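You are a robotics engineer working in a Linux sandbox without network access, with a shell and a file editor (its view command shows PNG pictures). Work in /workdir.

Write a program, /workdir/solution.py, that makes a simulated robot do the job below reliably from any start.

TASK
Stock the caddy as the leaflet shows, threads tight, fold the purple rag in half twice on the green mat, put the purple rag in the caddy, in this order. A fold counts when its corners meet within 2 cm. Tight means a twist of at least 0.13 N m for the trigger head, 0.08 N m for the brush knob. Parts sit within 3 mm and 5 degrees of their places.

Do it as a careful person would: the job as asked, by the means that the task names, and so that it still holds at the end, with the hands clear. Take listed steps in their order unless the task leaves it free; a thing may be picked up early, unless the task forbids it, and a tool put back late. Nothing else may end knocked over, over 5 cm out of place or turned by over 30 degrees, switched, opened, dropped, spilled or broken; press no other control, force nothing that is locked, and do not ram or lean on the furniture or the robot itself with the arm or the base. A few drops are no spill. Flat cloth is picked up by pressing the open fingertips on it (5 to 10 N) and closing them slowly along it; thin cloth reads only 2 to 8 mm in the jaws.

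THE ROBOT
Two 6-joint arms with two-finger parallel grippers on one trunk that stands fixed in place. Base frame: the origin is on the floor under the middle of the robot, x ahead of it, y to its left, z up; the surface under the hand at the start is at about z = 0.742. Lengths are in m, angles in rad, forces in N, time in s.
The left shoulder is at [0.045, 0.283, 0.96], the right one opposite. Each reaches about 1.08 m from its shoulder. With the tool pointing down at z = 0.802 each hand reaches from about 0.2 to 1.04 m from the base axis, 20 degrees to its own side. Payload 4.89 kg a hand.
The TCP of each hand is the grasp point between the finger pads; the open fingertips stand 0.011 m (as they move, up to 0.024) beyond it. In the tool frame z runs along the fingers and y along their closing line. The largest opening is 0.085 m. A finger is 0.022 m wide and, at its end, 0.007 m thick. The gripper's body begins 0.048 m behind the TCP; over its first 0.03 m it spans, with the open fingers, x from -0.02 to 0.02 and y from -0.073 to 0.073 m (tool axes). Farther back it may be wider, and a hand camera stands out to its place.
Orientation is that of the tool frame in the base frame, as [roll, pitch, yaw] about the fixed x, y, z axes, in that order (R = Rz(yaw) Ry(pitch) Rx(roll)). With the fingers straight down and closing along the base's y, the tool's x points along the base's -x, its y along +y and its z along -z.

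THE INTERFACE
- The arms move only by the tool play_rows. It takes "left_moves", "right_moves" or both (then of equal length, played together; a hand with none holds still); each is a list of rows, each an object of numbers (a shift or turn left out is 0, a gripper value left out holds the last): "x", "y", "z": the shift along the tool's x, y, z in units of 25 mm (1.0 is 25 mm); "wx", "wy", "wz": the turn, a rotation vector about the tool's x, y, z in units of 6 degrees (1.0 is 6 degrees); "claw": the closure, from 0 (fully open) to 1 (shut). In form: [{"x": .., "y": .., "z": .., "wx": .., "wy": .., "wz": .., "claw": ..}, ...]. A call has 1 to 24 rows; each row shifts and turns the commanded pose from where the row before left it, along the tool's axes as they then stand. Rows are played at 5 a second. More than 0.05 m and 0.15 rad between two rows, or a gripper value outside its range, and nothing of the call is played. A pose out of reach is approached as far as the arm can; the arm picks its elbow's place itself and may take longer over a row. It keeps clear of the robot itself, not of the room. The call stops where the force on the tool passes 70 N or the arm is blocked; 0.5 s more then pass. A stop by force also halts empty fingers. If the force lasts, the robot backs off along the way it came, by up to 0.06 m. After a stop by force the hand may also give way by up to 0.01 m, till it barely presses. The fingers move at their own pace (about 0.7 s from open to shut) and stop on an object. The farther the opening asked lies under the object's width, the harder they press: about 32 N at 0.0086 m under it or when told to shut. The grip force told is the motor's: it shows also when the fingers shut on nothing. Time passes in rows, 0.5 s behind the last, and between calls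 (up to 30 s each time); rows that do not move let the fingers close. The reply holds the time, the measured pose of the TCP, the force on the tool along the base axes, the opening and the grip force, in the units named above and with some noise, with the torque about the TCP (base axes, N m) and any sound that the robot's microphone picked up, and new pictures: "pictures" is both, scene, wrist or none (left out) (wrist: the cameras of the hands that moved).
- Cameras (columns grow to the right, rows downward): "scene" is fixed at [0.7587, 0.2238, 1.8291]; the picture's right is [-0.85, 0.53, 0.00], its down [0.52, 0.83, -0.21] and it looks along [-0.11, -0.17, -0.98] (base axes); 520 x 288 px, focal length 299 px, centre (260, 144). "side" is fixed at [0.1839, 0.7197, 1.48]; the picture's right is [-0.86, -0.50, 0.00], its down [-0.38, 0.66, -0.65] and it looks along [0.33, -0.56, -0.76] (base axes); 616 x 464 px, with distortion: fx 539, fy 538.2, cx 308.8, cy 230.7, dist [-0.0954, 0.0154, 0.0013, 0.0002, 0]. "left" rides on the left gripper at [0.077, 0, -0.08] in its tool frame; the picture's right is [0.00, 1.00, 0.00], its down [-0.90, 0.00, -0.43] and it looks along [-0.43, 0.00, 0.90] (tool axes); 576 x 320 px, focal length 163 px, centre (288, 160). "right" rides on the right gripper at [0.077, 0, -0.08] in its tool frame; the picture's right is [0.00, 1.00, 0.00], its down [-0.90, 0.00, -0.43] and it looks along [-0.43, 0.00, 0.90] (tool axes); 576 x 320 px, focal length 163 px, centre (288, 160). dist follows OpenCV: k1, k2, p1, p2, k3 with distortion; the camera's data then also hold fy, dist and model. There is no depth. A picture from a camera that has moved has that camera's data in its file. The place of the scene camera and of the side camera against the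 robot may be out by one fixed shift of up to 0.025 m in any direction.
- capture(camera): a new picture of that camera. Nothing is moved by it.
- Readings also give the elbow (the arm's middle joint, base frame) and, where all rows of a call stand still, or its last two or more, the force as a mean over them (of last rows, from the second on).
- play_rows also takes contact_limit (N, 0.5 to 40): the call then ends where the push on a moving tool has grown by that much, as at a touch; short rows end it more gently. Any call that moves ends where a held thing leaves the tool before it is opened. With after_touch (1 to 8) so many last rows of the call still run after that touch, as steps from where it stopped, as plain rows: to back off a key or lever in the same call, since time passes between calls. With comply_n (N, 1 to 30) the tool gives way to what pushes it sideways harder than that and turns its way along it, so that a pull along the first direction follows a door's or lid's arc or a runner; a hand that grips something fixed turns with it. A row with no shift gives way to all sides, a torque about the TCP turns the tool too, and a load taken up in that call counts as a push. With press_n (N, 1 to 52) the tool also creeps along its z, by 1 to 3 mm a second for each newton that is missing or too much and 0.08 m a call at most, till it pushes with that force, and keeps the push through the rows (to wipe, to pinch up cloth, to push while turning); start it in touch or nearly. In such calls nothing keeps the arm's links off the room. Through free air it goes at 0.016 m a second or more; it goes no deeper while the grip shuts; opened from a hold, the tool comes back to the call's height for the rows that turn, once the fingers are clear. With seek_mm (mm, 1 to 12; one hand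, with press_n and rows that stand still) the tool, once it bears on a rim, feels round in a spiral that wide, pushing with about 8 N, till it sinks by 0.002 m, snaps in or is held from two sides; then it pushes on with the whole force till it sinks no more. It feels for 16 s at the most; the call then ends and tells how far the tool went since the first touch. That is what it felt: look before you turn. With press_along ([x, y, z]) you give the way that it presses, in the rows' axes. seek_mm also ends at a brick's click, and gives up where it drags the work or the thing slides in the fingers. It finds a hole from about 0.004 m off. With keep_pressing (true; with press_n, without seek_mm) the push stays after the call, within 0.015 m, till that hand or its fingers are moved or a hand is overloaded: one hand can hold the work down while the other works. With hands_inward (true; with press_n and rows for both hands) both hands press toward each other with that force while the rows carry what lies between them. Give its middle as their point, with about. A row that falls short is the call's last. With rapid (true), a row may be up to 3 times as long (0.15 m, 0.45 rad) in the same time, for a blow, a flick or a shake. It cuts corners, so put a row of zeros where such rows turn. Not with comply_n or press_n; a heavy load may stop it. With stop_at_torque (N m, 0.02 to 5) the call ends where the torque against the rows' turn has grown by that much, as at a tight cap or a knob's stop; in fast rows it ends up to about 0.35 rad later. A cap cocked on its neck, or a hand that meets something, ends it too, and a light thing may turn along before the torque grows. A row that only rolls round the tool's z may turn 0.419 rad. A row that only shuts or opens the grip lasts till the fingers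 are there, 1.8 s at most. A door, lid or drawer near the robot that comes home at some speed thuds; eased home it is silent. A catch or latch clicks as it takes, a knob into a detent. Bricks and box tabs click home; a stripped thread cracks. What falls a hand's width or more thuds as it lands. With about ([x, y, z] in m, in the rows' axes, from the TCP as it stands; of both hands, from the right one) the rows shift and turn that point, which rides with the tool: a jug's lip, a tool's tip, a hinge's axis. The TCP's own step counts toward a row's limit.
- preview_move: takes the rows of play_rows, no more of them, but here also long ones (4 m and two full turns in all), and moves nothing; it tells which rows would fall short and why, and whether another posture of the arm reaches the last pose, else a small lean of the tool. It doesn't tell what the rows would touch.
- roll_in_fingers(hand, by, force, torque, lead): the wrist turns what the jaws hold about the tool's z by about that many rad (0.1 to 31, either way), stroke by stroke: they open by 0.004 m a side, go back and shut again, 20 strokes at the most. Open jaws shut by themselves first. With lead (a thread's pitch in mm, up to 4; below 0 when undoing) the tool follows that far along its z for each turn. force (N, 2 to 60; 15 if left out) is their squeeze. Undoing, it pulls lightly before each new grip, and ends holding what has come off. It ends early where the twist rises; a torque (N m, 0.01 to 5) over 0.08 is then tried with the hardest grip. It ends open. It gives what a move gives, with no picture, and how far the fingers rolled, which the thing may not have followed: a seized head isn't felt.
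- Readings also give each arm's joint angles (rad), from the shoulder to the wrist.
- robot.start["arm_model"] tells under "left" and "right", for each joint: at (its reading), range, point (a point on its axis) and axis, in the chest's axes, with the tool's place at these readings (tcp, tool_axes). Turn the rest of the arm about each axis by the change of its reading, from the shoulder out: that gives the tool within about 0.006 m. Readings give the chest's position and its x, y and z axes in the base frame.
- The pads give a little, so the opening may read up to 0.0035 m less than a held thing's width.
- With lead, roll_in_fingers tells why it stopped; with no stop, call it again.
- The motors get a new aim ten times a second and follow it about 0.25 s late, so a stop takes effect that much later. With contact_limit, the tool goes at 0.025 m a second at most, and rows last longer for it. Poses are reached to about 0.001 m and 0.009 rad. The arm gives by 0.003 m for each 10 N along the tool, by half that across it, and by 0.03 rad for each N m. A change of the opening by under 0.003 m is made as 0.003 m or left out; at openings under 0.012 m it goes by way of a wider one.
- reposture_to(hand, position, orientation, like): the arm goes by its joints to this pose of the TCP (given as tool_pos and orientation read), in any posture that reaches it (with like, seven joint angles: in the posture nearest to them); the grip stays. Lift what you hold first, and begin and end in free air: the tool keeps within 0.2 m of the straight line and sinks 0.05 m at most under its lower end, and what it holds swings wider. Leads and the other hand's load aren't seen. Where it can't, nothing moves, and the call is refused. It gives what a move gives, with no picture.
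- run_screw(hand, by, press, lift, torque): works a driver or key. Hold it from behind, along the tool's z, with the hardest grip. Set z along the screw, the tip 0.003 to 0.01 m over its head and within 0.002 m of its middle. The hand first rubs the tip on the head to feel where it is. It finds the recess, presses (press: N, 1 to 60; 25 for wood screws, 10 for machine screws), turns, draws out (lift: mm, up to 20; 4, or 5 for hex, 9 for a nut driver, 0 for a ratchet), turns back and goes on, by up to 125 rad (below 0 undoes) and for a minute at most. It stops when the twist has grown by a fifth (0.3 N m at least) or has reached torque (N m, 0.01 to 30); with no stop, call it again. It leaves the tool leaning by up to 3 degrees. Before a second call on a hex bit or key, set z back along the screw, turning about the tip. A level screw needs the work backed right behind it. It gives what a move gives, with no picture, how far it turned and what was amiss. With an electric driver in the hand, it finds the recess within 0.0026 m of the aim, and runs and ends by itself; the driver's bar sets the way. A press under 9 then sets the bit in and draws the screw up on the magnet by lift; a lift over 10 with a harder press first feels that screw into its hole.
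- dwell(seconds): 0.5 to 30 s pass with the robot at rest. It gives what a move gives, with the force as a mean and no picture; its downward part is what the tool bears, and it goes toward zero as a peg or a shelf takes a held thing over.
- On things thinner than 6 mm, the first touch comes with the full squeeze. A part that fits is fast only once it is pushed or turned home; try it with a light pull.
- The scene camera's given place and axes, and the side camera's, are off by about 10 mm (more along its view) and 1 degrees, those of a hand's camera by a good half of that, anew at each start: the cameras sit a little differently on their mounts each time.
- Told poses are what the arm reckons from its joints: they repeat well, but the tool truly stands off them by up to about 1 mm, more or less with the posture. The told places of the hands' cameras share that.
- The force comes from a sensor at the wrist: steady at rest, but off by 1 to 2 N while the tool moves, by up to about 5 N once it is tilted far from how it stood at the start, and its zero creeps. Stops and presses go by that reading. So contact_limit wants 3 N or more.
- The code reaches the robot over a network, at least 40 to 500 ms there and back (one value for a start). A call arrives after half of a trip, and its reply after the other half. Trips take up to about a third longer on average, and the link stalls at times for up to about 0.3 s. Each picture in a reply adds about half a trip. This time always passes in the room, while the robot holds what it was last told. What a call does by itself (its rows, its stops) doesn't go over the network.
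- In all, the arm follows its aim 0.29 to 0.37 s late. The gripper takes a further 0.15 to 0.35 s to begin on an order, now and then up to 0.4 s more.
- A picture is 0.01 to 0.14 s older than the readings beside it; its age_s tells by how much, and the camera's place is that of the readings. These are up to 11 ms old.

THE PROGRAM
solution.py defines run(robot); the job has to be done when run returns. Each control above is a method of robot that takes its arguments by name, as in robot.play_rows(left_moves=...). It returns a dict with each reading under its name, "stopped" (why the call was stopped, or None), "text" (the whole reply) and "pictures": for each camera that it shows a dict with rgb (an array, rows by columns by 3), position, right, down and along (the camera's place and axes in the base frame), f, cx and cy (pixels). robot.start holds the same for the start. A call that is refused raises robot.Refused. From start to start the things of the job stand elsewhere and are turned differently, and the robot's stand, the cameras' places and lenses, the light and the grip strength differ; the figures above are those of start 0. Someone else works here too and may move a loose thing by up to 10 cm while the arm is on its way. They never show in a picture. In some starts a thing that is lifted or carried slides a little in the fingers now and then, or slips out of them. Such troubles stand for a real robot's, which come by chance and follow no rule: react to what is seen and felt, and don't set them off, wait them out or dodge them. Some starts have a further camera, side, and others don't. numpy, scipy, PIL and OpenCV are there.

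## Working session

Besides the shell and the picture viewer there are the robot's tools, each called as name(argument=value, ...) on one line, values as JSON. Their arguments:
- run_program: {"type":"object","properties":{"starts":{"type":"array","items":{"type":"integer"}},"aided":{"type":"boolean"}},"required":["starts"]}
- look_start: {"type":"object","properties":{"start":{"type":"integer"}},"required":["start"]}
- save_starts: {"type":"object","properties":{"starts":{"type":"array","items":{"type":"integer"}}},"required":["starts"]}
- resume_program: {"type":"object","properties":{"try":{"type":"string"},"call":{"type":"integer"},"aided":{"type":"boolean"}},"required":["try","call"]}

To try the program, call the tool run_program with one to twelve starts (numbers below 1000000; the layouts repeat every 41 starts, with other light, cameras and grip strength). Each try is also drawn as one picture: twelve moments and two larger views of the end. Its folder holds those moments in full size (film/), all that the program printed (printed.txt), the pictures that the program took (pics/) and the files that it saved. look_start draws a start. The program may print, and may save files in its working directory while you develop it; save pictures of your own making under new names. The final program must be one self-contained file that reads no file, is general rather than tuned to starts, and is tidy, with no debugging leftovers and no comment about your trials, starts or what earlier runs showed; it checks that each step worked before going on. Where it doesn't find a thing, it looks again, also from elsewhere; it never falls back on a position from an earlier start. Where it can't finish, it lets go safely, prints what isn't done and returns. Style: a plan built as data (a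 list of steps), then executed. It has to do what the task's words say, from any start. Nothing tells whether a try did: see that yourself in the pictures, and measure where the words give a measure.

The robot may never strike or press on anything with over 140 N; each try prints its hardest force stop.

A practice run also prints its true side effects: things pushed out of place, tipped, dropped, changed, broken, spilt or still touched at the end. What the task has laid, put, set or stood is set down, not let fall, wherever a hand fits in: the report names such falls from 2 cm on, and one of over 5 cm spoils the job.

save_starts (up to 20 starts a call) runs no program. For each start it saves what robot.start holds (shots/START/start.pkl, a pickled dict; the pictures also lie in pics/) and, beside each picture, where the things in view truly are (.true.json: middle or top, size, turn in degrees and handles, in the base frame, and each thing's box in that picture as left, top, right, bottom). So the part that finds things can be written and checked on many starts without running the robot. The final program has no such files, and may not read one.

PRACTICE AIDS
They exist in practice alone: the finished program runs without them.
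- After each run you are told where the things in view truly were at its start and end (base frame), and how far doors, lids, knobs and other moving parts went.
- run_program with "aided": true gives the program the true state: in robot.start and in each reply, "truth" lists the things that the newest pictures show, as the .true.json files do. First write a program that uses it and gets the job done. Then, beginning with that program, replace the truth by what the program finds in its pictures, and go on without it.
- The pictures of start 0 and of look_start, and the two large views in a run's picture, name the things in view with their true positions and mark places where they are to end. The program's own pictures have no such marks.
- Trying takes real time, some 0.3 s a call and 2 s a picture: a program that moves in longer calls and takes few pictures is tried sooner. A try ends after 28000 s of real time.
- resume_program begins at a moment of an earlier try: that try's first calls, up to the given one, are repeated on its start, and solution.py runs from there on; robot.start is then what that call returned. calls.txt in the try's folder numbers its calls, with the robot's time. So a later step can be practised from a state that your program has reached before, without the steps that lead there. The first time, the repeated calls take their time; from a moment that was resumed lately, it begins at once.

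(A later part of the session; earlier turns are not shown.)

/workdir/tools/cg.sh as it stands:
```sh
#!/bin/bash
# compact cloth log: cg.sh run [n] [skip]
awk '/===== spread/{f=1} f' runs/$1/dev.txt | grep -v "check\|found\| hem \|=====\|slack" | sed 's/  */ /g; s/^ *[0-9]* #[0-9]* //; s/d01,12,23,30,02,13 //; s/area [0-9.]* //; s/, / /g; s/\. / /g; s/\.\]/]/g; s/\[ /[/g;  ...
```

run_program(starts=[173,177,186,207,221,246,253,256,261,266,273,280], aided=true)

```text
start 173: the program ran to its end; ended at 455 s after 157 calls; force stops 0; side effects: ck bottle on the floor; ck brush on the floor; ck knob on the floor; ck roll on the floor; ck cover on the floor; picture: runs/029_start173/film.png
truly, at the start (base frame, m): square bottle middle [0.633, -0.297, 0.806], turned 172.0 degrees; dip tube middle [0.65, 0.4, 0.814], turned -90.0 degrees; seat brush middle [0.652, -0.402, 0.765], turned -174.0 degrees; roller handle middle [0.711, 0.379, 0.826], turned -97.0 degrees; lint roll middle [0.869, -0.193, 0.78], turned -129.0 degrees; roll cover middle [0.716, -0.182, 0.78], turned -91.0 degrees; trigger head middle [0.915, 0.354, 0.775], turned -93.0 degrees; brush knob middle [0.83, -0.341, 0.755], turned 11.0 degrees; purple rag middle [0.773, -0.035, 0.76], its own corners [[0.745, -0.017, 0.744], [0.699, -0.1, 0.776], [0.722, -0.143, 0.744], [0.894, -0.044, 0.744]], 37% lying open; green mat top [0.75, -0.01, 0.742], turned 90.0 degrees; caddy top [0.693, 0.235, 0.747], turned 90.0 degrees; caddy middle [0.735, 0.235, 0.766], turned -90.0 degrees
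truly, at the end (base frame, m): square bottle middle [0.859, 0.493, 0.025], turned -131.0 degrees; dip tube middle [0.65, 0.4, 0.814], turned -90.0 degrees; seat brush middle [1.182, -0.521, 0.018], turned -52.0 degrees; roller handle middle [0.711, 0.379, 0.826], turned -97.0 degrees; lint roll middle [0.404, -0.496, 0.038], turned -140.0 degrees; roll cover middle [0.466, 0.187, 0.023], turned -130.0 degrees; trigger head middle [0.915, 0.354, 0.775], turned -93.0 degrees; brush knob middle [0.097, -0.913, 0.014], turned -51.0 degrees; purple rag middle [0.641, -0.078, 0.757], its own corners [[0.6, 0.01, 0.744], [0.592, 0.013, 0.745], [0.582, 0.013, 0.751], [0.57, -0.077, 0.745]], 28% lying open; green mat top [0.75, -0.01, 0.742], turned 90.0 degrees; caddy top [0.693, 0.235, 0.747], turned 90.0 degrees; vent cap middle [0.625, 0.555, 0.753], turned -90.0 degrees; foam filter middle [0.655, 0.645, 0.751], turned -90.0 degrees; red lead middle [0.669, -0.544, 0.743]; blue lead middle [0.669, -0.636, 0.743]
the job is done

start 177: the program ran to its end; ended at 642 s after 214 calls; force stops 0; side effects: ck bottle on the floor; ck brush on the floor; ck knob on the floor; ck roll on the floor; ck cover on the floor; ck rag is still touched; picture: runs/029_start177/film.png
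truly, at the start (base frame, m): square bottle middle [0.653, -0.154, 0.806], turned 74.0 degrees; dip tube middle [0.45, 0.45, 0.814], turned -90.0 degrees; seat brush middle [0.542, -0.276, 0.765], turned 25.0 degrees; roller handle middle [0.637, 0.2, 0.818], turned -11.0 degrees; lint roll middle [0.405, -0.098, 0.78], turned -6.0 degrees; roll cover middle [0.679, -0.339, 0.78], turned -125.0 degrees; trigger head middle [0.648, 0.312, 0.775], turned -67.0 degrees; brush knob middle [0.615, -0.275, 0.755], turned 101.0 degrees; purple rag middle [0.599, -0.018, 0.761], its own corners [[0.571, -0.012, 0.744], [0.536, -0.099, 0.78], [0.565, -0.125, 0.744], [0.714, 0.009, 0.744]], 37% lying open; green mat top [0.55, 0.04, 0.742], turned 90.0 degrees; caddy top [0.477, 0.291, 0.747], turned 6.0 degrees; caddy middle [0.481, 0.249, 0.766], turned -174.0 degrees; chair kit leaflet middle [0.9, 0.171, 0.873], turned -97.0 degrees; waste tank middle [0.66, 0.58, 0.79], turned -90.0 degrees; red plug middle [0.584, -0.471, 0.747], turned 90.0 degrees; torch middle [0.774, -0.5, 0.883], turned -90.0 degrees
truly, at the end (base frame, m): square bottle middle [0.28, 0.5, 0.064], turned 65.0 degrees; dip tube middle [0.45, 0.45, 0.814], turned -90.0 degrees; seat brush middle [0.277, -0.491, 0.023], turned 25.0 degrees; roller handle middle [0.637, 0.2, 0.818], turned -11.0 degrees; lint roll middle [0.194, -0.372, 0.019], turned 81.0 degrees; roll cover middle [0.293, -0.386, 0.038], turned 126.0 degrees; trigger head middle [0.648, 0.312, 0.775], turned -67.0 degrees; brush knob middle [0.687, -0.699, 0.013], turned 45.0 degrees; purple rag middle [0.43, -0.196, 0.928], its own corners [[0.483, -0.061, 0.794], [0.459, -0.33, 0.794], [0.425, -0.316, 1.053], [0.425, -0.083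, 1.053]], 20% lying open; green mat top [0.55, 0.04, 0.742], turned 90.0 degrees; caddy top [0.477, 0.291, 0.747], turned 6.0 degrees; red lead middle [0.469, -0.494, 0.743]; red plug middle [0.584, -0.471, 0.747], turned 90.0 degrees; red plug middle [0.584, -0.517, 0.747], turned 90.0 degrees; blue lead middle [0.469, -0.586, 0.743]; torch middle [0.774, -0.5, 0.883], turned -90.0 degrees
truly, parts that move: light switch rocker turns from -7 (shut) to 7 (open) degrees: 7 at the start, 7 to 7 on the way, 7 at the end
fold the rag the first time: the corners don't meet
fold the rag the first time: the rag no longer lies ready
fold the rag the first time: the left hand didn't get hold of the rag
fold the rag the first time: the rag no longer lies ready
fold the rag the first time: the left hand didn't get hold of the rag
fold the rag the first time: the rag no longer lies ready
oves, **options)["stopped"]
              ~~~~~~~~~^^^^^^^^^^^^^^^^^^^^^^^^^^^^^^^^^
  File "solution.py", line 2469, in logged
    if time.time()-D.t0>CAP or D.calls>2500: raise RuntimeError('dev cap')
                                             ^^^^^^^^^^^^^^^^^^^^^^^^^^^^^
RuntimeError: dev cap

start 186: the program ran to its end; ended at 631 s after 227 calls; force stops 0; side effects: ck bottle on the floor; ck knob on the floor; ck roll on the floor; ck cover on the floor; ck rag is still touched; picture: runs/029_start186/film.png
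truly, at the start (base frame, m): square bottle middle [0.534, -0.231, 0.806], turned 107.0 degrees; dip tube middle [0.55, 0.5, 0.814], turned -90.0 degrees; seat brush middle [0.743, -0.267, 0.765], turned -177.0 degrees; roller handle middle [0.952, 0.567, 0.76], turned 98.0 degrees; lint roll middle [0.695, -0.341, 0.78], turned -89.0 degrees; roll cover middle [0.627, -0.288, 0.78], turned -121.0 degrees; trigger head middle [0.729, 0.564, 0.755], turned 177.0 degrees; brush knob middle [0.562, 0.067, 0.755], turned -99.0 degrees; purple rag middle [0.685, -0.008, 0.759], its own corners [[0.651, 0.009, 0.744], [0.609, -0.072, 0.782], [0.65, -0.122, 0.744], [0.815, 0.034, 0.744]], 41% lying open; green mat top [0.65, 0.09, 0.742], turned 90.0 degrees; caddy top [0.643, 0.32, 0.747], turned 66.0 degrees; caddy middle [0.681, 0.303, 0.766], turned -114.0 degrees; red plug middle [0.684, -0.421, 0.747], turned 90.0 degrees; torch middle [0.874, -0.45, 0.883], turned -90.0 degrees; red lead middle [0.569, -0.444, 0.743]; red plug middle [0.684, -0.467, 0.747], turned 90.0 degrees
truly, at the end (base frame, m): square bottle middle [0.065, 0.303, 0.025], turned -27.0 degrees; dip tube middle [0.55, 0.5, 0.814], turned -90.0 degrees; seat brush middle [0.832, -0.268, 0.76], turned -5.0 degrees; roller handle middle [0.952, 0.567, 0.76], turned 98.0 degrees; lint roll middle [0.383, -0.501, 0.038], turned -82.0 degrees; roll cover middle [0.773, 0.602, 0.023], turned 118.0 degrees; trigger head middle [0.729, 0.564, 0.755], turned 177.0 degrees; brush knob middle [0.256, 1.042, 0.014], turned -166.0 degrees; purple rag middle [0.564, -0.193, 0.754], its own corners [[0.576, -0.092, 0.746], [0.471, -0.174, 0.744], [0.497, -0.117, 0.744], [0.531, -0.114, 0.744]], 31%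 lying open; green mat top [0.65, 0.09, 0.742], turned 90.0 degrees; caddy top [0.643, 0.32, 0.747], turned 66.0 degrees; red lead middle [0.569, -0.444, 0.743]; red plug middle [0.684, -0.421, 0.747], turned 90.0 degrees; red plug middle [0.684, -0.467, 0.747], turned 90.0 degrees; blue lead middle [0.569, -0.536, 0.743]; blue plug middle [0.684, -0.513, 0.747], turned 90.0 degrees
fold the rag the first time: the right hand didn't get hold of the rag
fold the rag the first time: the right hand didn't get hold of the rag
spread the rag on the mat: the rag doesn't lie flat
oves, **options)["stopped"]
              ~~~~~~~~~^^^^^^^^^^^^^^^^^^^^^^^^^^^^^^^^^
  File "solution.py", line 2469, in logged
    if time.time()-D.t0>CAP or D.calls>2500: raise RuntimeError('dev cap')
                                             ^^^^^^^^^^^^^^^^^^^^^^^^^^^^^
RuntimeError: dev cap

start 207: the program ran to its end; ended at 485 s after 183 calls; force stops 0; side effects: ck bottle on the floor; ck brush on the floor; ck knob on the floor; ck roll on the floor; ck cover on the floor; picture: runs/029_start207/film.png
truly, at the start (base frame, m): square bottle middle [0.469, -0.183, 0.806], turned -9.0 degrees; dip tube middle [0.5, 0.4, 0.814], turned -90.0 degrees; seat brush middle [0.641, -0.319, 0.765], turned 127.0 degrees; roller handle middle [0.663, 0.387, 0.826], turned -172.0 degrees; lint roll middle [0.461, -0.27, 0.78], turned 148.0 degrees; roll cover middle [0.741, -0.345, 0.78], turned 137.0 degrees; trigger head middle [0.812, 0.4, 0.756], turned 77.0 degrees; brush knob middle [0.563, -0.349, 0.755], turned 66.0 degrees; purple rag middle [0.624, -0.099, 0.758], its own corners [[0.598, -0.089, 0.744], [0.547, -0.166, 0.781], [0.577, -0.203, 0.744],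 [0.768, -0.041, 0.745]], 40% lying open; green mat top [0.6, -0.01, 0.742], turned 90.0 degrees; caddy top [0.555, 0.218, 0.747], turned 86.0 degrees; caddy middle [0.597, 0.215, 0.766], turned -94.0 degrees; torch middle [0.824, -0.55, 0.883], turned -90.0 degrees; red plug middle [0.634, -0.521, 0.747], turned 90.0 degrees; radio middle [0.824, -0.64, 0.89], turned -90.0 degrees; red plug middle [0.634, -0.567, 0.747], turned 90.0 degrees
truly, at the end (base frame, m): square bottle middle [0.331, 0.496, 0.064], turned -9.0 degrees; dip tube middle [0.5, 0.4, 0.814], turned -90.0 degrees; seat brush middle [0.546, -1.193, 0.023], turned -100.0 degrees; roller handle middle [0.663, 0.387, 0.826], turned -172.0 degrees; lint roll middle [0.309, 0.691, 0.019], turned 19.0 degrees; roll cover middle [0.334, -0.502, 0.038], turned 144.0 degrees; trigger head middle [0.812, 0.4, 0.756], turned 77.0 degrees; brush knob middle [0.13, 0.362, 0.013], turned 179.0 degrees; purple rag middle [0.561, -0.088, 0.759], its own corners [[0.517, -0.005, 0.744], [0.501, -0.022, 0.752], [0.523, -0.01, 0.753], [0.525, -0.008, 0.748]], 24% lying open; green mat top [0.6, -0.01, 0.742], turned 90.0 degrees; caddy top [0.555, 0.218, 0.747], turned 86.0 degrees; vent cap middle [0.475, 0.555, 0.753], turned -90.0 degrees; motor cover middle [0.505, 0.735, 0.794], turned -90.0 degrees; foam filter middle [0.505, 0.645, 0.751], turned -90.0 degrees; red lead middle [0.519, -0.544, 0.743]; blue lead middle [0.519, -0.636, 0.743]
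the job is done

start 221: the program ran to its end; ended at 584 s after 203 calls; force stops 0; side effects: ck bottle on the floor; ck knob on the floor; ck handle on the floor; ck roll on the floor; picture: runs/029_start221/film.png
truly, at the start (base frame, m): square bottle middle [0.628, -0.122, 0.806], turned -9.0 degrees; dip tube middle [0.65, 0.35, 0.814], turned -90.0 degrees; seat brush middle [0.604, -0.201, 0.765], turned -106.0 degrees; roller handle middle [0.945, 0.038, 0.818], turned 55.0 degrees; lint roll middle [0.814, -0.346, 0.78], turned -13.0 degrees; roll cover middle [0.655, -0.286, 0.78], turned 77.0 degrees; trigger head middle [0.941, 0.275, 0.775], turned 122.0 degrees; brush knob middle [0.863, -0.411, 0.755], turned -161.0 degrees; purple rag middle [0.807, -0.129, 0.758], its own corners [[0.774, -0.117, 0.744], [0.744, -0.207, 0.782], [0.772, -0.243, 0.744], [0.927, -0.079, 0.744]], 41% lying open; green mat top [0.75, -0.06, 0.742], turned 90.0 degrees; caddy top [0.693, 0.185, 0.747], turned 90.0 degrees; caddy middle [0.735, 0.185, 0.766], turned -90.0 degrees; vent cap middle [0.625, 0.505, 0.753], turned -90.0 degrees
truly, at the end (base frame, m): square bottle middle [0.422, 0.586, 0.025], turned -16.0 degrees; dip tube middle [0.65, 0.35, 0.814], turned -90.0 degrees; seat brush middle [0.563, -0.226, 0.765], turned -111.0 degrees; roller handle middle [0.913, 0.413, 0.02], turned -89.0 degrees; lint roll middle [0.406, -0.499, 0.038], turned 16.0 degrees; roll cover middle [0.051, 0.201, 0.069], turned 22.0 degrees; trigger head middle [0.941, 0.275, 0.775], turned 122.0 degrees; brush knob middle [1.17, -1.033, 0.014], turned -42.0 degrees; purple rag middle [0.686, 0.167, 0.763], its own corners [[0.649, 0.261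, 0.749], [0.635, 0.26, 0.753], [0.631, 0.259, 0.764], [0.608, 0.129, 0.749]], 27% lying open; green mat top [0.75, -0.06, 0.742], turned 90.0 degrees; caddy top [0.693, 0.185, 0.747], turned 90.0 degrees; vent cap middle [0.625, 0.505, 0.753], turned -90.0 degrees; motor cover middle [0.655, 0.685, 0.794], turned -90.0 degrees; foam filter middle [0.655, 0.595, 0.751], turned -90.0 degrees; red lead middle [0.669, -0.594, 0.743]
fold the rag the first time: the left hand didn't get hold of the rag
fold the rag the first time: the right hand didn't get hold of the rag
fold the rag the first time: the rag no longer lies ready
the job is done

start 246: the program ran to its end; ended at 610 s after 231 calls; force stops 0; side effects: ck bottle on the floor; ck brush on the floor; ck knob on the floor; ck roll on the floor; ck cover on the floor; picture: runs/029_start246/film.png
truly, at the start (base frame, m): square bottle middle [0.778, -0.383, 0.806], turned 91.0 degrees; dip tube middle [0.5, 0.45, 0.814], turned -90.0 degrees; seat brush middle [0.528, -0.175, 0.765], turned 142.0 degrees; roller handle middle [0.628, 0.392, 0.818], turned 167.0 degrees; lint roll middle [0.482, -0.044, 0.78], turned 25.0 degrees; roll cover middle [0.648, -0.262, 0.78], turned -99.0 degrees; trigger head middle [0.778, 0.413, 0.775], turned 27.0 degrees; brush knob middle [0.545, -0.349, 0.755], turned 1.0 degrees; purple rag middle [0.649, -0.018, 0.761], its own corners [[0.621, -0.012, 0.744], [0.586, -0.099, 0.78], [0.615, -0.125, 0.744], [0.764, 0.009, 0.744]], 37% lying open; green mat top [0.6, 0.04, 0.742], turned 90.0 degrees; caddy top [0.522, 0.233, 0.747], turned 83.0 degrees; caddy middle [0.564, 0.228, 0.766], turned -97.0 degrees; torch middle [0.824, -0.5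, 0.883], turned -90.0 degrees; red plug middle [0.634, -0.471, 0.747], turned 90.0 degrees; red plug middle [0.634, -0.517, 0.747], turned 90.0 degrees; red lead middle [0.519, -0.494, 0.743]
truly, at the end (base frame, m): square bottle middle [0.673, -0.411, 0.025], turned 127.0 degrees; dip tube middle [0.5, 0.45, 0.814], turned -90.0 degrees; seat brush middle [0.333, -0.503, 0.023], turned 163.0 degrees; roller handle middle [0.628, 0.392, 0.818], turned 167.0 degrees; lint roll middle [0.414, -0.53, 0.019], turned -117.0 degrees; roll cover middle [0.274, -0.467, 0.023], turned -104.0 degrees; trigger head middle [0.778, 0.413, 0.775], turned 27.0 degrees; brush knob middle [0.293, -0.152, 0.014], turned -65.0 degrees; purple rag middle [0.502, 0.219, 0.76], its own corners [[0.472, 0.305, 0.749], [0.467, 0.301, 0.765], [0.473, 0.316, 0.756], [0.468, 0.305, 0.754]], 25% lying open; green mat top [0.6, 0.04, 0.742], turned 90.0 degrees; caddy top [0.522, 0.233, 0.747], turned 83.0 degrees; vent cap middle [0.475, 0.605, 0.753], turned -90.0 degrees; blue lead middle [0.519, -0.586, 0.743]; red lead middle [0.519, -0.494, 0.743]; foam filter middle [0.505, 0.695, 0.751], turned -90.0 degrees; motor cover middle [0.505, 0.785, 0.794], turned -90.0 degrees
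fold the rag the second time: the corners don't meet
fold the rag the second time: the rag no longer lies ready
fold the rag the first time: the rag no longer lies ready
the job is done

start 253: the program ran to its end; ended at 531 s after 194 calls; force stops 0; side effects: ck bottle on the floor; ck brush on the floor; ck knob on the floor; ck handle on the floor; ck roll on the floor; ck cover on the floor; picture: runs/029_start253/film.png
truly, at the start (base frame, m): square bottle middle [0.589, -0.296, 0.806], turned 65.0 degrees; dip tube middle [0.5, 0.4, 0.814], turned -90.0 degrees; seat brush middle [0.481, -0.177, 0.765], turned -122.0 degrees; roller handle middle [0.642, 0.067, 0.818], turned 60.0 degrees; lint roll middle [0.477, -0.26, 0.78], turned -13.0 degrees; roll cover middle [0.445, -0.356, 0.78], turned -178.0 degrees; trigger head middle [0.83, 0.358, 0.755], turned -89.0 degrees; brush knob middle [0.577, -0.433, 0.755], turned -49.0 degrees; purple rag middle [0.663, -0.081, 0.76], its own corners [[0.627, -0.069, 0.744], [0.587, -0.153, 0.78], [0.677, -0.128, 0.824], [0.786, -0.05, 0.744]], 38% lying open; green mat top [0.6, -0.01, 0.742], turned 90.0 degrees; caddy top [0.543, 0.235, 0.747], turned 90.0 degrees; caddy middle [0.585, 0.235, 0.766], turned -90.0 degrees; waste tank middle [0.71, 0.53, 0.79], turned -90.0 degrees; torch middle [0.824, -0.55, 0.883], turned -90.0 degrees; tank lid middle [0.585, 0.53, 0.756], turned -90.0 degrees; red plug middle [0.634, -0.521, 0.747], turned 90.0 degrees
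truly, at the end (base frame, m): square bottle middle [0.061, 0.298, 0.025], turned 116.0 degrees; dip tube middle [0.5, 0.4, 0.814], turned -90.0 degrees; seat brush middle [0.122, 0.637, 0.023], turned -135.0 degrees; roller handle middle [0.391, 0.584, 0.02], turned -72.0 degrees; lint roll middle [0.329, 0.499, 0.038], turned -8.0 degrees; roll cover middle [0.386, 0.487, 0.023], turned 76.0 degrees; trigger head middle [0.83, 0.358, 0.755], turned -89.0 degrees; brush knob middle [0.332, -0.498, 0.013], turned -58.0 degrees; purple rag middle [0.534, 0.224, 0.762], its own corners [[0.488, 0.305, 0.755], [0.485, 0.307, 0.759], [0.477, 0.305, 0.769], [0.49, 0.275, 0.749]], 25% lying open; green mat top [0.6, -0.01, 0.742], turned 90.0 degrees; caddy top [0.543, 0.235, 0.747], turned 90.0 degrees; vent cap middle [0.475, 0.555, 0.753], turned -90.0 degrees; motor cover middle [0.505, 0.735, 0.794], turned -90.0 degrees; foam filter middle [0.505, 0.645, 0.751], turned -90.0 degrees; red lead middle [0.519, -0.544, 0.743]; blue lead middle [0.519, -0.636, 0.743]
truly, parts that move: light switch rocker turns from -7 (shut) to 7 (open) degrees: 7 at the start, 7 to 7 on the way, 7 at the end
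the job is done

start 256: the program ran to its end; ended at 504 s after 183 calls; force stops 0; side effects: ck bottle on the floor; ck brush on the floor; ck knob on the floor; ck roll on the floor; ck cover on the floor; picture: runs/029_start256/film.png
truly, at the start (base frame, m): square bottle middle [0.732, -0.267, 0.806], turned 163.0 degrees; dip tube middle [0.5, 0.5, 0.814], turned -90.0 degrees; seat brush middle [0.501, -0.12, 0.765], turned 134.0 degrees; roller handle middle [0.76, 0.496, 0.818], turned -56.0 degrees; lint roll middle [0.449, -0.218, 0.78], turned 112.0 degrees; roll cover middle [0.593, -0.214, 0.78], turned -177.0 degrees; trigger head middle [0.609, 0.563, 0.756], turned 25.0 degrees; brush knob middle [0.723, -0.086, 0.755], turned -167.0 degrees; purple rag middle [0.62, 0.074, 0.759], its own corners [[0.587, 0.085, 0.744], [0.543, 0.007, 0.783], [0.607, -0.053, 0.744], [0.756, 0.127, 0.744]], 40% lying open; green mat top [0.6, 0.09, 0.742], turned 90.0 degrees; caddy top [0.543, 0.335, 0.747], turned 90.0 degrees; caddy middle [0.585, 0.335, 0.766], turned -90.0 degrees; chair kit leaflet middle [0.93, 0.184, 0.873], turned -89.0 degrees; waste tank middle [0.71, 0.63, 0.79], turned -90.0 degrees; tank lid middle [0.585, 0.63, 0.756], turned -90.0 degrees; brush nozzle middle [0.695, 0.715, 0.791], turned 0.0 degrees
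truly, at the end (base frame, m): square bottle middle [0.581, -0.024, 0.064], turned -56.0 degrees; dip tube middle [0.5, 0.5, 0.814], turned -90.0 degrees; seat brush middle [0.328, 0.501, 0.023], turned 134.0 degrees; roller handle middle [0.76, 0.496, 0.818], turned -56.0 degrees; lint roll middle [0.272, 0.468, 0.037], turned 117.0 degrees; roll cover middle [0.585, 0.87, 0.038], turned 51.0 degrees; trigger head middle [0.609, 0.563, 0.756], turned 25.0 degrees; brush knob middle [0.65, 0.491, 0.013], turned -4.0 degrees; purple rag middle [0.561, 0.012, 0.759], its own corners [[0.505, 0.074, 0.744], [0.479, 0.054, 0.753], [0.487, 0.072, 0.761], [0.499, 0.071, 0.748]], 23% lying open; green mat top [0.6, 0.09, 0.742], turned 90.0 degrees; caddy top [0.543, 0.335, 0.747], turned 90.0 degrees; vent cap middle [0.475, 0.655, 0.753], turned -90.0 degrees; blue lead middle [0.519, -0.536, 0.743]; yellow lead middle [0.519, -0.628, 0.743]; red lead middle [0.519, -0.444, 0.743]; foam filter middle [0.505, 0.745, 0.751], turned -90.0 degrees
the job is done

start 261: the program ran to its end; ended at 487 s after 171 calls; force stops 0; side effects: ck bottle on the floor; ck brush on the floor; ck knob on the floor; ck roll on the floor; ck cover on the floor; picture: runs/029_start261/film.png
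truly, at the start (base frame, m): square bottle middle [0.568, -0.339, 0.806], turned 31.0 degrees; dip tube middle [0.55, 0.4, 0.814], turned -90.0 degrees; seat brush middle [0.568, -0.042, 0.765], turned 163.0 degrees; roller handle middle [0.836, 0.417, 0.818], turned 135.0 degrees; lint roll middle [0.486, -0.24, 0.78], turned -61.0 degrees; roll cover middle [0.626, -0.231, 0.78], turned 65.0 degrees; trigger head middle [0.841, 0.246, 0.775], turned -98.0 degrees; brush knob middle [0.601, -0.145, 0.755], turned -76.0 degrees; purple rag middle [0.699, -0.068, 0.761], its own corners [[0.671, -0.062, 0.744], [0.636, -0.149, 0.78], [0.665, -0.175, 0.744], [0.814, -0.041, 0.744]], 37% lying open; green mat top [0.65, -0.01, 0.742], turned 90.0 degrees; caddy top [0.577, 0.172, 0.747], turned 112.0 degrees; caddy middle [0.616, 0.188, 0.766], turned -68.0 degrees; torch middle [0.874, -0.55, 0.883], turned -90.0 degrees; red plug middle [0.684, -0.521, 0.747], turned 90.0 degrees; tank lid middle [0.635, 0.53, 0.756], turned -90.0 degrees; waste tank middle [0.76, 0.53, 0.79], turned -90.0 degrees
truly, at the end (base frame, m): square bottle middle [-0.03, 0.27, 0.025], turned 107.0 degrees; dip tube middle [0.55, 0.4, 0.814], turned -90.0 degrees; seat brush middle [0.381, 0.501, 0.023], turned 154.0 degrees; roller handle middle [0.836, 0.417, 0.818], turned 135.0 degrees; lint roll middle [0.551, 0.6, 0.019], turned -60.0 degrees; roll cover middle [0.388, 0.39, 0.023], turned -60.0 degrees; trigger head middle [0.841, 0.246, 0.775], turned -98.0 degrees; brush knob middle [0.408, 0.484, 0.014], turned -114.0 degrees; purple rag middle [0.59, -0.19, 0.759], its own corners [[0.551, -0.107, 0.762], [0.539, -0.117, 0.766], [0.525, -0.119, 0.768], [0.549, -0.101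, 0.755]], 24% lying open; green mat top [0.65, -0.01, 0.742], turned 90.0 degrees; caddy top [0.577, 0.172, 0.747], turned 112.0 degrees; vent cap middle [0.525, 0.555, 0.753], turned -90.0 degrees; motor cover middle [0.555, 0.735, 0.794], turned -90.0 degrees; foam filter middle [0.555, 0.645, 0.751], turned -90.0 degrees; red lead middle [0.569, -0.544, 0.743]; blue lead middle [0.569, -0.636, 0.743]
fold the rag the first time: the rag no longer lies ready
the job is done

start 266: the program ran to its end; ended at 587 s after 211 calls; force stops 0; side effects: ck bottle on the floor; ck brush on the floor; ck knob on the floor; ck cover on the floor; ck rag is still touched; picture: runs/029_start266/film.png
truly, at the start (base frame, m): square bottle middle [0.831, -0.186, 0.806], turned -16.0 degrees; dip tube middle [0.55, 0.45, 0.814], turned -90.0 degrees; seat brush middle [0.551, -0.33, 0.765], turned 39.0 degrees; roller handle middle [0.718, 0.521, 0.812], turned 30.0 degrees; lint roll middle [0.538, -0.196, 0.78], turned 28.0 degrees; roll cover middle [0.703, -0.221, 0.78], turned -173.0 degrees; trigger head middle [0.625, 0.516, 0.756], turned -173.0 degrees; brush knob middle [0.501, 0.009, 0.755], turned -32.0 degrees; purple rag middle [0.699, -0.018, 0.761], its own corners [[0.671, -0.012, 0.744], [0.636, -0.099, 0.78], [0.665, -0.125, 0.744], [0.814, 0.009, 0.744]], 37% lying open; green mat top [0.65, 0.04, 0.742], turned 90.0 degrees; caddy top [0.645, 0.219, 0.747], turned 93.0 degrees; caddy middle [0.687, 0.221, 0.766], turned -87.0 degrees
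truly, at the end (base frame, m): square bottle middle [0.295, 0.871, 0.025], turned 1.0 degrees; dip tube middle [0.55, 0.45, 0.814], turned -90.0 degrees; seat brush middle [0.38, 0.5, 0.023], turned 23.0 degrees; roller handle middle [0.718, 0.521, 0.812], turned 30.0 degrees; lint roll middle [0.388, 0.505, 0.072], turned 51.0 degrees; roll cover middle [0.3, 0.328, 0.023], turned 72.0 degrees; trigger head middle [0.625, 0.516, 0.756], turned -173.0 degrees; brush knob middle [0.318, -0.098, 0.013], turned 3.0 degrees; purple rag middle [0.652, 0.201, 0.77], its own corners [[0.687, 0.291, 0.762], [0.697, 0.289, 0.786], [0.7, 0.281, 0.776], [0.691, 0.284, 0.766]], 22% lying open; green mat top [0.65, 0.04, 0.742], turned 90.0 degrees; caddy top [0.645, 0.219, 0.747], turned 93.0 degrees; caddy middle [0.687, 0.221, 0.766], turned -87.0 degrees; tank lid middle [0.634, 0.581, 0.756], turned -94.0 degrees; waste tank middle [0.76, 0.58, 0.79], turned -90.0 degrees; chair kit leaflet middle [1.017, 0.188, 0.873], turned -88.0 degrees; vent cap middle [0.525, 0.605, 0.753], turned -90.0 degrees
truly, parts that move: light switch rocker turns from -7 (shut) to 7 (open) degrees: 7 at the start, 7 to 7 on the way, 7 at the end
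oves, **options)["stopped"]
              ~~~~~~~~~^^^^^^^^^^^^^^^^^^^^^^^^^^^^^^^^^
  File "solution.py", line 2469, in logged
    if time.time()-D.t0>CAP or D.calls>2500: raise RuntimeError('dev cap')
                                             ^^^^^^^^^^^^^^^^^^^^^^^^^^^^^
RuntimeError: dev cap

start 273: the program ran to its end; ended at 566 s after 203 calls; force stops 0; side effects: ck bottle on the floor; ck brush on the floor; ck knob on the floor; ck roll on the floor; ck cover on the floor; ck rag is still touched; picture: runs/029_start273/film.png
truly, at the start (base frame, m): square bottle middle [0.781, -0.317, 0.806], turned 151.0 degrees; dip tube middle [0.55, 0.4, 0.814], turned -90.0 degrees; seat brush middle [0.735, -0.399, 0.765], turned 94.0 degrees; roller handle middle [0.815, 0.232, 0.818], turned 16.0 degrees; lint roll middle [0.518, -0.047, 0.78], turned 4.0 degrees; roll cover middle [0.772, -0.196, 0.78], turned 163.0 degrees; trigger head middle [0.882, 0.325, 0.756], turned -18.0 degrees; brush knob middle [0.669, -0.44, 0.755], turned -174.0 degrees; purple rag middle [0.699, -0.068, 0.761], its own corners [[0.671, -0.061, 0.744], [0.637, -0.148, 0.78], [0.666, -0.175, 0.744], [0.814, -0.041, 0.744]], 37% lying open; green mat top [0.65, -0.01, 0.742], turned 90.0 degrees; caddy top [0.584, 0.233, 0.747], turned -5.0 degrees; caddy middle [0.58, 0.191, 0.766], turned 175.0 degrees; torch middle [0.874, -0.55, 0.883], turned -90.0 degrees; red plug middle [0.684, -0.521, 0.747], turned 90.0 degrees; red lead middle [0.569, -0.544, 0.743]; red plug middle [0.684, -0.567, 0.747], turned 90.0 degrees
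truly, at the end (base frame, m): square bottle middle [0.102, -0.344, 0.025], turned -121.0 degrees; dip tube middle [0.55, 0.4, 0.814], turned -90.0 degrees; seat brush middle [0.38, -0.223, 0.02], turned -91.0 degrees; roller handle middle [0.815, 0.232, 0.818], turned 16.0 degrees; lint roll middle [0.38, 0.498, 0.038], turned 36.0 degrees; roll cover middle [0.382, -0.501, 0.038], turned 155.0 degrees; trigger head middle [0.882, 0.325, 0.756], turned -18.0 degrees; brush knob middle [0.381, -0.501, 0.013], turned 154.0 degrees; purple rag middle [0.656, -0.224, 0.747], its own corners [[0.488, -0.338, 0.744], [0.551, -0.066, 0.744], [0.744, -0.137, 0.788], [0.77, -0.366, 0.771]], 88% lying open; green mat top [0.65, -0.01, 0.742], turned 90.0 degrees; caddy top [0.584, 0.233, 0.747], turned -5.0 degrees; red plug middle [0.684, -0.521, 0.747], turned 90.0 degrees; red plug middle [0.684, -0.567, 0.747], turned 90.0 degrees; torch middle [0.874, -0.55, 0.883], turned -90.0 degrees; chair kit leaflet middle [1.0, -0.03, 0.873], turned -95.0 degrees; blue plug middle [0.684, -0.613, 0.747], turned 90.0 degrees
spread the rag on the mat: the rag doesn't lie flat
oves, **options)["stopped"]
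              ~~~~~~~~~^^^^^^^^^^^^^^^^^^^^^^^^^^^^^^^^^
  File "solution.py", line 2469, in logged
    if time.time()-D.t0>CAP or D.calls>2500: raise RuntimeError('dev cap')
                                             ^^^^^^^^^^^^^^^^^^^^^^^^^^^^^
RuntimeError: dev cap

start 280: the program ran to its end; ended at 652 s after 230 calls; force stops 0; side effects: ck bottle on the floor; ck brush on the floor; ck knob on the floor; ck roll on the floor; ck cover on the floor; ck rag is still touched; picture: runs/029_start280/film.png
truly, at the start (base frame, m): square bottle middle [0.572, -0.203, 0.806], turned -33.0 degrees; dip tube middle [0.5, 0.4, 0.814], turned -90.0 degrees; seat brush middle [0.492, -0.386, 0.765], turned 82.0 degrees; roller handle middle [0.578, 0.41, 0.826], turned 10.0 degrees; lint roll middle [0.5, 0.077, 0.78], turned 26.0 degrees; roll cover middle [0.659, -0.346, 0.78], turned 31.0 degrees; trigger head middle [0.783, 0.422, 0.775], turned -134.0 degrees; brush knob middle [0.439, -0.187, 0.755], turned 71.0 degrees; purple rag middle [0.649, -0.068, 0.761], its own corners [[0.621, -0.061, 0.744], [0.587, -0.148, 0.78], [0.616, -0.175, 0.744], [0.764, -0.041, 0.744]], 37% lying open; green mat top [0.6, -0.01, 0.742], turned 90.0 degrees; caddy top [0.705, 0.157, 0.747], turned -169.0 degrees; torch middle [0.824, -0.55, 0.883], turned -90.0 degrees; red plug middle [0.634, -0.521, 0.747], turned 90.0 degrees; red plug middle [0.634, -0.567, 0.747], turned 90.0 degrees; red lead middle [0.519, -0.544, 0.743]; caddy middle [0.697, 0.198, 0.766], turned 11.0 degrees
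truly, at the end (base frame, m): square bottle middle [0.294, 0.425, 0.025], turned -36.0 degrees; dip tube middle [0.5, 0.4, 0.814], turned -90.0 degrees; seat brush middle [0.642, 0.594, 0.023], turned 1.0 degrees; roller handle middle [0.578, 0.41, 0.826], turned 10.0 degrees; lint roll middle [0.454, 0.69, 0.019], turned -33.0 degrees; roll cover middle [0.602, 0.811, 0.038], turned -155.0 degrees; trigger head middle [0.783, 0.422, 0.775], turned -134.0 degrees; brush knob middle [0.328, 0.502, 0.013], turned 81.0 degrees; purple rag middle [0.581, -0.16, 0.752], its own corners [[0.52, -0.081, 0.744], [0.524, -0.09, 0.753], [0.522, -0.082, 0.757], [0.515, -0.1, 0.761]], 27% lying open; green mat top [0.6, -0.01, 0.742], turned 90.0 degrees; caddy top [0.705, 0.157, 0.747], turned -169.0 degrees; caddy middle [0.697, 0.198, 0.766], turned 11.0 degrees; red lead middle [0.519, -0.544, 0.743]; blue lead middle [0.519, -0.636, 0.743]; yellow lead middle [0.519, -0.728, 0.743]; red plug middle [0.634, -0.567, 0.747], turned 90.0 degrees
fold the rag the second time: the corners don't meet
fold the rag the second time: the rag no longer lies ready
fold the rag the first time: the rag no longer lies ready
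spread the rag on the mat: the rag doesn't lie flat
oves, **options)["stopped"]
              ~~~~~~~~~^^^^^^^^^^^^^^^^^^^^^^^^^^^^^^^^^
  File "solution.py", line 2469, in logged
    if time.time()-D.t0>CAP or D.calls>2500: raise RuntimeError('dev cap')
                                             ^^^^^^^^^^^^^^^^^^^^^^^^^^^^^
RuntimeError: dev cap
```

```bash
cd /workdir; grep -H "TRIAL" runs/029_*/dev.txt | sed 's/runs.029_start//; s/.dev.txt: *[0-9]* #[0-9]*//; s/  */ /g; s/TRIAL //; s/\. / /g; s/, / /g' | sort -k3,3 | cut -c1-150; grep -H "PAT" runs/029_*/dev.txt | sed 's/runs.029_start//; s/.dev.txt: *[0-9]* #[0-9]*//'
```

```text
173 v36 A r w 11.2 9.5 dz 9.6 | before 16 hang 213 after 93/93 [2 3 3 9] off [ 3 -10.] span [180 154 102 152.]
253 v38 A r w 13.0 11.2 dz 9.7 | before 15 hang 34 after 18/22 [2 2 9 16] off [-2 -3.] span [141 141 141 154.]
256 v45 A r w 11.7 10.4 dz 6.1 | before 24 hang 44 after 33/34 [2 6 11 19] off [-6 9.] span [118 132 152 154.]
221 v50 AR l w 8.1 8.1 dz 8.2 | before 17 hang 230 after 138/138 [7 7 11 22] off [-11 -14.] span [157 168 139 181.]
207 v29 B l w 11.5 10.5 dz 8.1 | before 15 hang 37 after 25/33 [2 7 13 23] off [-6 -0.] span [139 132 154 152.]
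261 v35 B l w 14.0 10.8 dz 8.1 | before 19 hang 43 after 18/24 [7 10 15 27] off [-9 -4.] span [136 142 151 159.]
246 v58 BR r w 16.7 14.7 dz 7.0 | before 18 hang 40 after 15/24 [7 12 13 30] off [-15 -13.] span [153 145 142 157.]
253 v45 BR r w 13.3 11.5 dz 8.4 | before 19 hang 37 after 33/38 [7 13 17 27] off [-5 -7.] span [152 162 146 166.]
207 v34 C l w 9.5 9.2 dz 0.2 | before 25 hang 32 after 18/28 [2 8 19 26] off [11 -5.] span [120 131 153 151.]
256 v29 C r w 9.6 9.1 dz 0.2 | before 9 hang 28 after 14/21 [7 10 21 25] off [16 4.] span [129 136 146 154.]
261 v41 C r w 10.8 10.8 dz 4.0 | before 18 hang 18 after 30/33 [13 20 24 26] off [16 7.] span [135 132 142 159.]
207 v39 D l w 12.5 12.0 dz 2.2 | before 18 hang 22 after 22/26 [5 11 22 26] off [-1 -4.] span [107 128 151 154.]
256 v34 D r w 13.5 13.5 dz 2.5 | before 14 hang 23 after 17/24 [14 17 29 33] off [2 1.] span [118 128 142 156.]
273 v29 D r w 10.7 10.4 dz 7.6 | before 9 hang 227 after 176/176 [10 11 12 19] off [23 -7.] span [217 93 133 146.]
173 v31 E l w 9.5 8.5 dz 3.4 | before 15 hang 41 after 16/23 [2 4 6 18] off [-7 -1.] span [139 136 147 157.]
207 v45 E r w 12.5 10.7 dz 4.5 | before 25 hang 32 after 28/28 [2 6 10 11] off [-4 5.] span [122 128 150 153.]
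253 v33 E l w 9.7 8.6 dz 4.5 | before 17 hang 36 after 15/23 [2 8 12 19] off [ -3 -12.] span [143 142 147 153.]
256 v40 E l w 12.0 11.7 dz 3.2 | before 20 hang 31 after 24/27 [3 8 16 16] off [-5 4.] span [120 129 150 155.]
207 v40 PAT 22/26 -> 25/27 [5, 11, 22, 26] [2, 5, 11, 14]
246 v59 PAT 15/24 -> 16/18 [7, 12, 13, 30] [7, 12, 14, 23]
253 v39 PAT 18/22 -> 19/23 [2, 2, 9, 16] [2, 2, 8, 16]
256 v35 PAT 17/24 -> 20/22 [14, 17, 29, 33] [2, 5, 10, 13]
261 v36 PAT 18/24 -> 18/24 [7, 10, 15, 27] [6, 9, 12, 24]
```

```bash
cd /workdir; for s in 177 186 221; do echo "== $s"; tools/cg.sh 029_start$s 34; done
```

```text
== 177
v11 rag [0.617 -0.018] open 0.37 top 54 [100 53 200 144 113 211] cz [2 38 2 2] | m [211 217 121 121] [276 292] 1.14 
v11 spread [0.58 -0.2] -0.00 left tw0 ln4 c0.0 at [0.717 0.005] right tw0 ln4 c0.0 at [0.579 -0.109] | pinch l w 3.6 dz 1.6 | pinch r w 4.0 dz 3.2
v13 rag [0.579 -0.193] open 0.95 top 28 [276 269 268 295 394 388] cz [3 2 8 2] | m [296 278 266 274] [276 292] 0.986 
v15 rag [0.58 -0.193] open 0.95 top 28 [276 269 268 295 394 388] cz [3 2 8 2] | m [298 278 270 274] [276 292] 0.977 
v15 fold [-1 0.001 0 ] left tw0 ln6 c0.1 at [0.719 -0.073] right tw0 ln6 c0.0 at [0.708 -0.319] | pinch l w 3.6 dz 2.0 | pinch r w 4.4 dz 3.1 | drag -16 -8 | drag 2 -6
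v19 rag [0.52 -0.187] open 0.51 top 17 [277 9 271 13 273 275] cz [2 2 2 15] | m [168 150 278 268] [144 272] 0.646
v19 TROUBLE the corners don't meet
v24 rag [0.521 -0.199] open 0.51 top 17 [277 9 271 13 273 275] cz [2 2 2 15] | m [22 170 248 250] [276 292] 0.699 
v24 TROUBLE the rag no longer lies ready
v26 rag [0.521 -0.199] open 0.51 top 17 [277 9 271 13 273 275] cz [2 2 2 15] | m [22 170 248 250] [276 292] 0.697 
v26 spread [0.58 -0.2] -0.00 left tw0 ln4 c0.0 at [0.494 -0.095] right tw0 ln4 c0.0 at [0.458 -0.316] | pinch l w 0.0 dz 19.8 | STOPPED stopped in row 3 (left hand): the held thing left the tool | pinch l w 4.8
v28 rag [0.682 -0.16 ] open 0.3 top 42 [254 6 248 19 254 249] cz [12 14 15 29]
v30 rag [0.684 -0.161] open 0.3 top 42 [254 6 248 19 254 249] cz [12 14 15 29] | m [68 107 279 280] [276 292] 0.991 
v30 spread [0.58 -0.2] -0.00 left tw0 ln4 c0.0 at [0.7 -0.036] right tw0 ln4 c0.0 at [0.733 -0.272] | pinch l w 4.4 dz 8.4 | pinch r w 4.0 dz 4.8
v32 rag [0.661 -0.189] open 0.56 top 36 [270 177 260 60 310 226] cz [3 3 5 33]
v34 rag [0.66 -0.189] open 0.56 top 36 [270 177 260 60 310 226] cz [3 3 5 33] | m [104 228 276 268] [276 292] 1.009 
v34 spread [0.58 -0.2] -0.00 left tw0 ln4 c0.0 at [0.644 -0.059] right tw0 ln4 c0.0 at [0.523 -0.257] | STOPPED stopped in row 6 (left hand): the held thing left the tool | pinch l w 4.0 dz 8.2 | pinch r w 3.6 
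v36 rag [0.591 -0.19 ] open 1.0 top 12 [270 292 278 295 402 402] cz [12 12 3 2] | m [301 303 276 279] [276 292] 0.978 
v38 rag [0.591 -0.19 ] open 1.0 top 12 [270 292 278 295 402 402] cz [12 12 3 2] | m [301 301 277 279] [276 292] 0.976 
v38 fold [-0.997 0.075 0 ] left tw0 ln4 c0.3 at [0.743 -0.073] right tw0 ln4 c0.0 at [0.714 -0.325] | pinch l w 0.0 dz 2.6
v38 TROUBLE the left hand didn't get hold of the rag
v43 rag [0.6 -0.185] open 1.0 top 15 [274 292 278 282 399 398] cz [10 12 3 2]
v43 TROUBLE the rag no longer lies ready | m [289 299 280 279] [276 292] 0.988 
v47 rag [0.6 -0.184] open 1.0 top 15 [274 292 278 282 399 398] cz [10 12 3 2] | m [290 299 281 280] [276 292] 0.986 
v47 fold [-0.991 0.13 0 ] left tw0 ln5 c0.0 at [0.749 -0.074] right tw0 ln5 c0.0 at [0.721 -0.329] | pinch l w 0.0 dz 2.6
v47 TROUBLE the left hand didn't get hold of the rag
v52 rag [0.603 -0.183] open 0.99 top 16 [274 292 278 283 400 397] cz [6 12 3 2]
v52 TROUBLE the rag no longer lies ready
v54 rag [0.602 -0.183] open 0.99 top 16 [274 292 278 283 400 397] cz [6 12 3 2]
v54 spread [0.58 -0.2] -0.00 left tw0 ln4 c0.0 at [0.494 -0.044] right tw0 ln4 c0.0 at [0.451 -0.282] | pinch l w 4.0 dz 1.8 | pinch r w 3.6 dz 1.9 | Traceback (most recent call last): | "solution.py" line 2508
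== 186
v11 rag [0.699 0 ] open 0.41 top 52 [98 75 227 165 131 234] cz [2 40 2 2] | m [209 239 120 141] [276 292] 1.103 
v11 spread [0.639 -0.149] -0.00 left tw0 ln4 c0.0 at [0.816 0.026] right tw0 ln4 c0.0 at [0.666 -0.108] | pinch l w 5.6 dz 2.0 | pinch r w 6.5 dz 5.5
v13 rag [0.634 -0.121] open 0.99 top 11 [273 294 273 293 407 394] cz [6 3 11 2] | m [298 299 275 275] [276 292] 0.975 
v15 rag [0.634 -0.121] open 0.99 top 11 [273 294 273 293 407 394] cz [6 3 11 2] | m [297 300 275 276] [276 292] 0.973 
v15 fold [-0.992 0.127 0 ] left tw0 ln6 c0.0 at [0.782 -0.014] right tw0 ln6 c0.0 at [0.764 -0.265] | pinch l w 5.3 dz 1.8 | pinch r w 0.0 dz 2.6
v15 TROUBLE the right hand didn't get hold of the rag
v20 rag [0.647 -0.122] open 1.0 top 10 [276 295 273 285 406 394] cz [7 3 10 2] | m [291 301 279 278] [276 292] 0.982 
v20 fold [-0.994 0.11 0 ] left tw0 ln5 c0.0 at [0.786 -0.009] right tw0 ln5 c0.0 at [0.774 -0.264] | pinch l w 7.1 dz 2.0 | pinch r w 0.0 dz 8.9
v20 TROUBLE the right hand didn't get hold of the rag
v25 rag [0.65 -0.12] open 0.99 top 13 [276 296 274 282 402 396] cz [7 3 10 2] | m [289 300 279 281] [276 292] 0.977 
v25 fold [-0.992 0.127 0 ] left tw0 ln4 c0.0 at [0.797 -0.012] right tw0 ln4 c0.0 at [0.768 -0.265] | pinch l w 5.3 dz 3.2 | pinch r w 6.8 dz 2.4 | drag -13 2 | drag -18 1
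v29 rag [0.592 -0.115] open 0.52 top 16 [275 5 274 11 275 275] cz [5 3 7 16] | m [151 150 280 280] [147 280] 0.973
v31 rag [0.591 -0.114] open 0.52 top 16 [275 5 274 11 275 275] cz [5 3 7 16] | m [151 149 279 280] [147 280] 0.973
v31 fold [0.092 0.996 -0 ] right tw0 ln9 c0.0 at [0.554 -0.242] | pinch r w 8.8 dz 4.8 | drag -6 2
v34 rag [0.596 -0.055] open 0.28 top 43 [37 27 4 12 13 26] cz [5 19 16 13] | m [150 146 147 146] [140 150] 0.961
v36 rag [0.596 -0.054] open 0.28 top 43 [37 27 4 12 13 26] cz [5 19 16 13]
v38 rag [0.598 -0.053] open 0.28 top 43 [37 27 4 12 13 26] cz [5 19 16 13] | m [150 152 144 151] [276 292] 0.966 
v38 spread [0.639 -0.149] -0.00 NONE | pinch l w 7.7 dz 11.1
v40 rag [0.529 -0.158] open 0.27 top 33 [38 28 4 11 13 28] cz [7 18 17 14]
v42 rag [0.531 -0.158] open 0.27 top 33 [38 28 4 11 13 28] cz [7 18 17 14] | m [150 148 142 154] [276 292] 0.948 
v42 spread [0.639 -0.149] -0.00 NONE | pinch l w 10.0 dz 10.1
v44 rag [0.709 -0.178] open 0.26 top 43 [125 52 36 76 109 76] cz [2 2 2 2]
v46 rag [0.707 -0.176] open 0.26 top 43 [125 52 36 76 109 76] cz [2 2 2 2] | m [132 144 126 157] [276 292] 1.036 
v46 spread [0.639 -0.149] -0.00 NONE | pinch l w 8.3 dz 11.5
v48 rag [0.549 -0.184] open 0.27 top 42 [141 55 23 106 129 55] cz [2 2 3 2]
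v50 rag [0.551 -0.182] open 0.27 top 42 [141 55 23 106 129 55] cz [2 2 3 2] | m [134 143 136 170] [276 292] 1.01 
v50 TROUBLE the rag doesn't lie flat
v55 rag [0.552 -0.183] open 0.27 top 42 [141 55 23 106 129 55] cz [2 2 3 2] | m [136 144 133 168] [276 292] 1.015 
v55 spread [0.639 -0.149] -0.00 NONE | pinch l w 8.8 dz 9.4
v57 rag [0.694 -0.157] open 0.22 top 40 [108 59 25 42 57 72] cz [29 3 2 2]
v59 rag [0.691 -0.157] open 0.22 top 40 [108 59 25 42 57 72] cz [29 3 2 2] | m [111 145 144 125] [276 292] 1.015 
v59 spread [0.639 -0.149] -0.00 NONE | pinch l w 8.8 dz 16.1 | Traceback (most recent call last): | "solution.py" line 2508 in run | main_run(robot) | | "solution.py" line 2325 in run | = carry_out(bench PLAN) 
== 221
v11 rag [0.827 -0.124] open 0.41 top 53 [102 59 225 157 126 226] cz [2 40 2 2] | m [218 227 130 137] [276 292] 1.134 
v11 spread [0.706 -0.161] -0.00 NONE | pinch r w 8.4 dz 6.3
v13 rag [0.646 -0.192] open 0.45 top 56 [119 78 249 147 170 222] cz [2 46 2 6]
v15 rag [0.647 -0.193] open 0.45 top 56 [119 78 249 147 170 222] cz [2 46 2 6] | m [162 152 244 170] [276 292] 1.093 
v15 spread [0.706 -0.161] -0.00 left tw-90 ln4 c0.6 at [0.773 -0.151] right tw0 ln4 c0.0 at [0.617 -0.298] | pinch l w 4.3 dz 3.6 | pinch r w 3.7 dz 1.7
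v17 rag [0.701 -0.154] open 0.95 top 40 [261 284 270 293 401 381] cz [3 27 2 5] | m [300 292 276 267] [276 292] 0.992 
v19 rag [0.701 -0.154] open 0.95 top 40 [261 284 270 293 401 381] cz [3 27 2 5] | m [298 290 274 267] [276 292] 1.001 
v19 fold [-1 -0.016 0 ] left tw0 ln6 c0.0 at [0.835 -0.027] right tw0 ln6 c0.0 at [0.837 -0.277] | pinch l w 0.0 dz 1.9
v19 TROUBLE the left hand didn't get hold of the rag
v24 rag [0.708 -0.152] open 0.96 top 40 [266 287 273 287 398 387] cz [3 35 2 6] | m [292 290 278 270] [276 292] 1.005 
v24 fold [-1 0.002 0 ] left tw0 ln7 c0.3 at [0.842 -0.026] right tw0 ln5 c0.0 at [0.843 -0.279] | pinch l w 3.7 dz 1.4 | pinch r w 0.0 dz 2.0
v24 TROUBLE the right hand didn't get hold of the rag
v29 rag [0.718 -0.152] open 0.94 top 41 [265 275 272 287 393 382] cz [2 27 2 9] | m [290 272 278 274] [276 292] 1.011 
v29 TROUBLE the rag no longer lies ready
v31 rag [0.719 -0.152] open 0.94 top 41 [265 275 272 287 393 382] cz [2 27 2 9] | m [288 276 278 276] [276 292] 1.006 
v31 spread [0.706 -0.161] -0.00 left tw0 ln4 c0.0 at [0.588 -0.029] right tw0 ln4 c0.0 at [0.597 -0.268] | pinch l w 3.7 dz 1.6 | pinch r w 2.5 dz 1.8
v33 rag [0.716 -0.166] open 0.98 top 43 [272 295 264 293 393 402] cz [11 6 19 2] | m [299 299 279 273] [276 292] 0.986 
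v35 rag [0.716 -0.166] open 0.98 top 43 [272 295 264 293 393 402] cz [11 6 19 2] | m [299 300 278 273] [276 292] 0.983 
v35 fold [-0.998 -0.06 0 ] left tw0 ln12 c0.5 at [0.85 -0.033] right tw0 ln6 c0.0 at [0.864 -0.284] | pinch l w 6.8 dz 1.7 | pinch r w 5.3 dz 1.6 | drag -11 -3 | drag -3 -6
v39 rag [0.651 -0.167] open 0.49 top 38 [263 10 261 14 265 259] cz [7 17 7 2] | m [148 153 275 285] [150 276] 0.945 | m [148 153 274 285] [150 276] 0.945
v41 fold [-0.038 0.999 0 ] right tw0 ln9 c0.0 at [0.634 -0.294] | pinch r w 9.3 dz 2.7 | drag -10 3
v44 rag [0.647 -0.105] open 0.26 top 33 [12 9 15 14 19 10] cz [7 12 16 2] | m [143 142 153 153] [140 151] 0.961 | pinch l w 8.1 dz 8.2
v50 rag [0.681 0.172] open 0.27 top 50 [14 11 132 138 23 133] cz [7 11 22 7] | TRIAL AR l w 8.1 8.1 dz 8.2 | END real 1667 cpu 125
```

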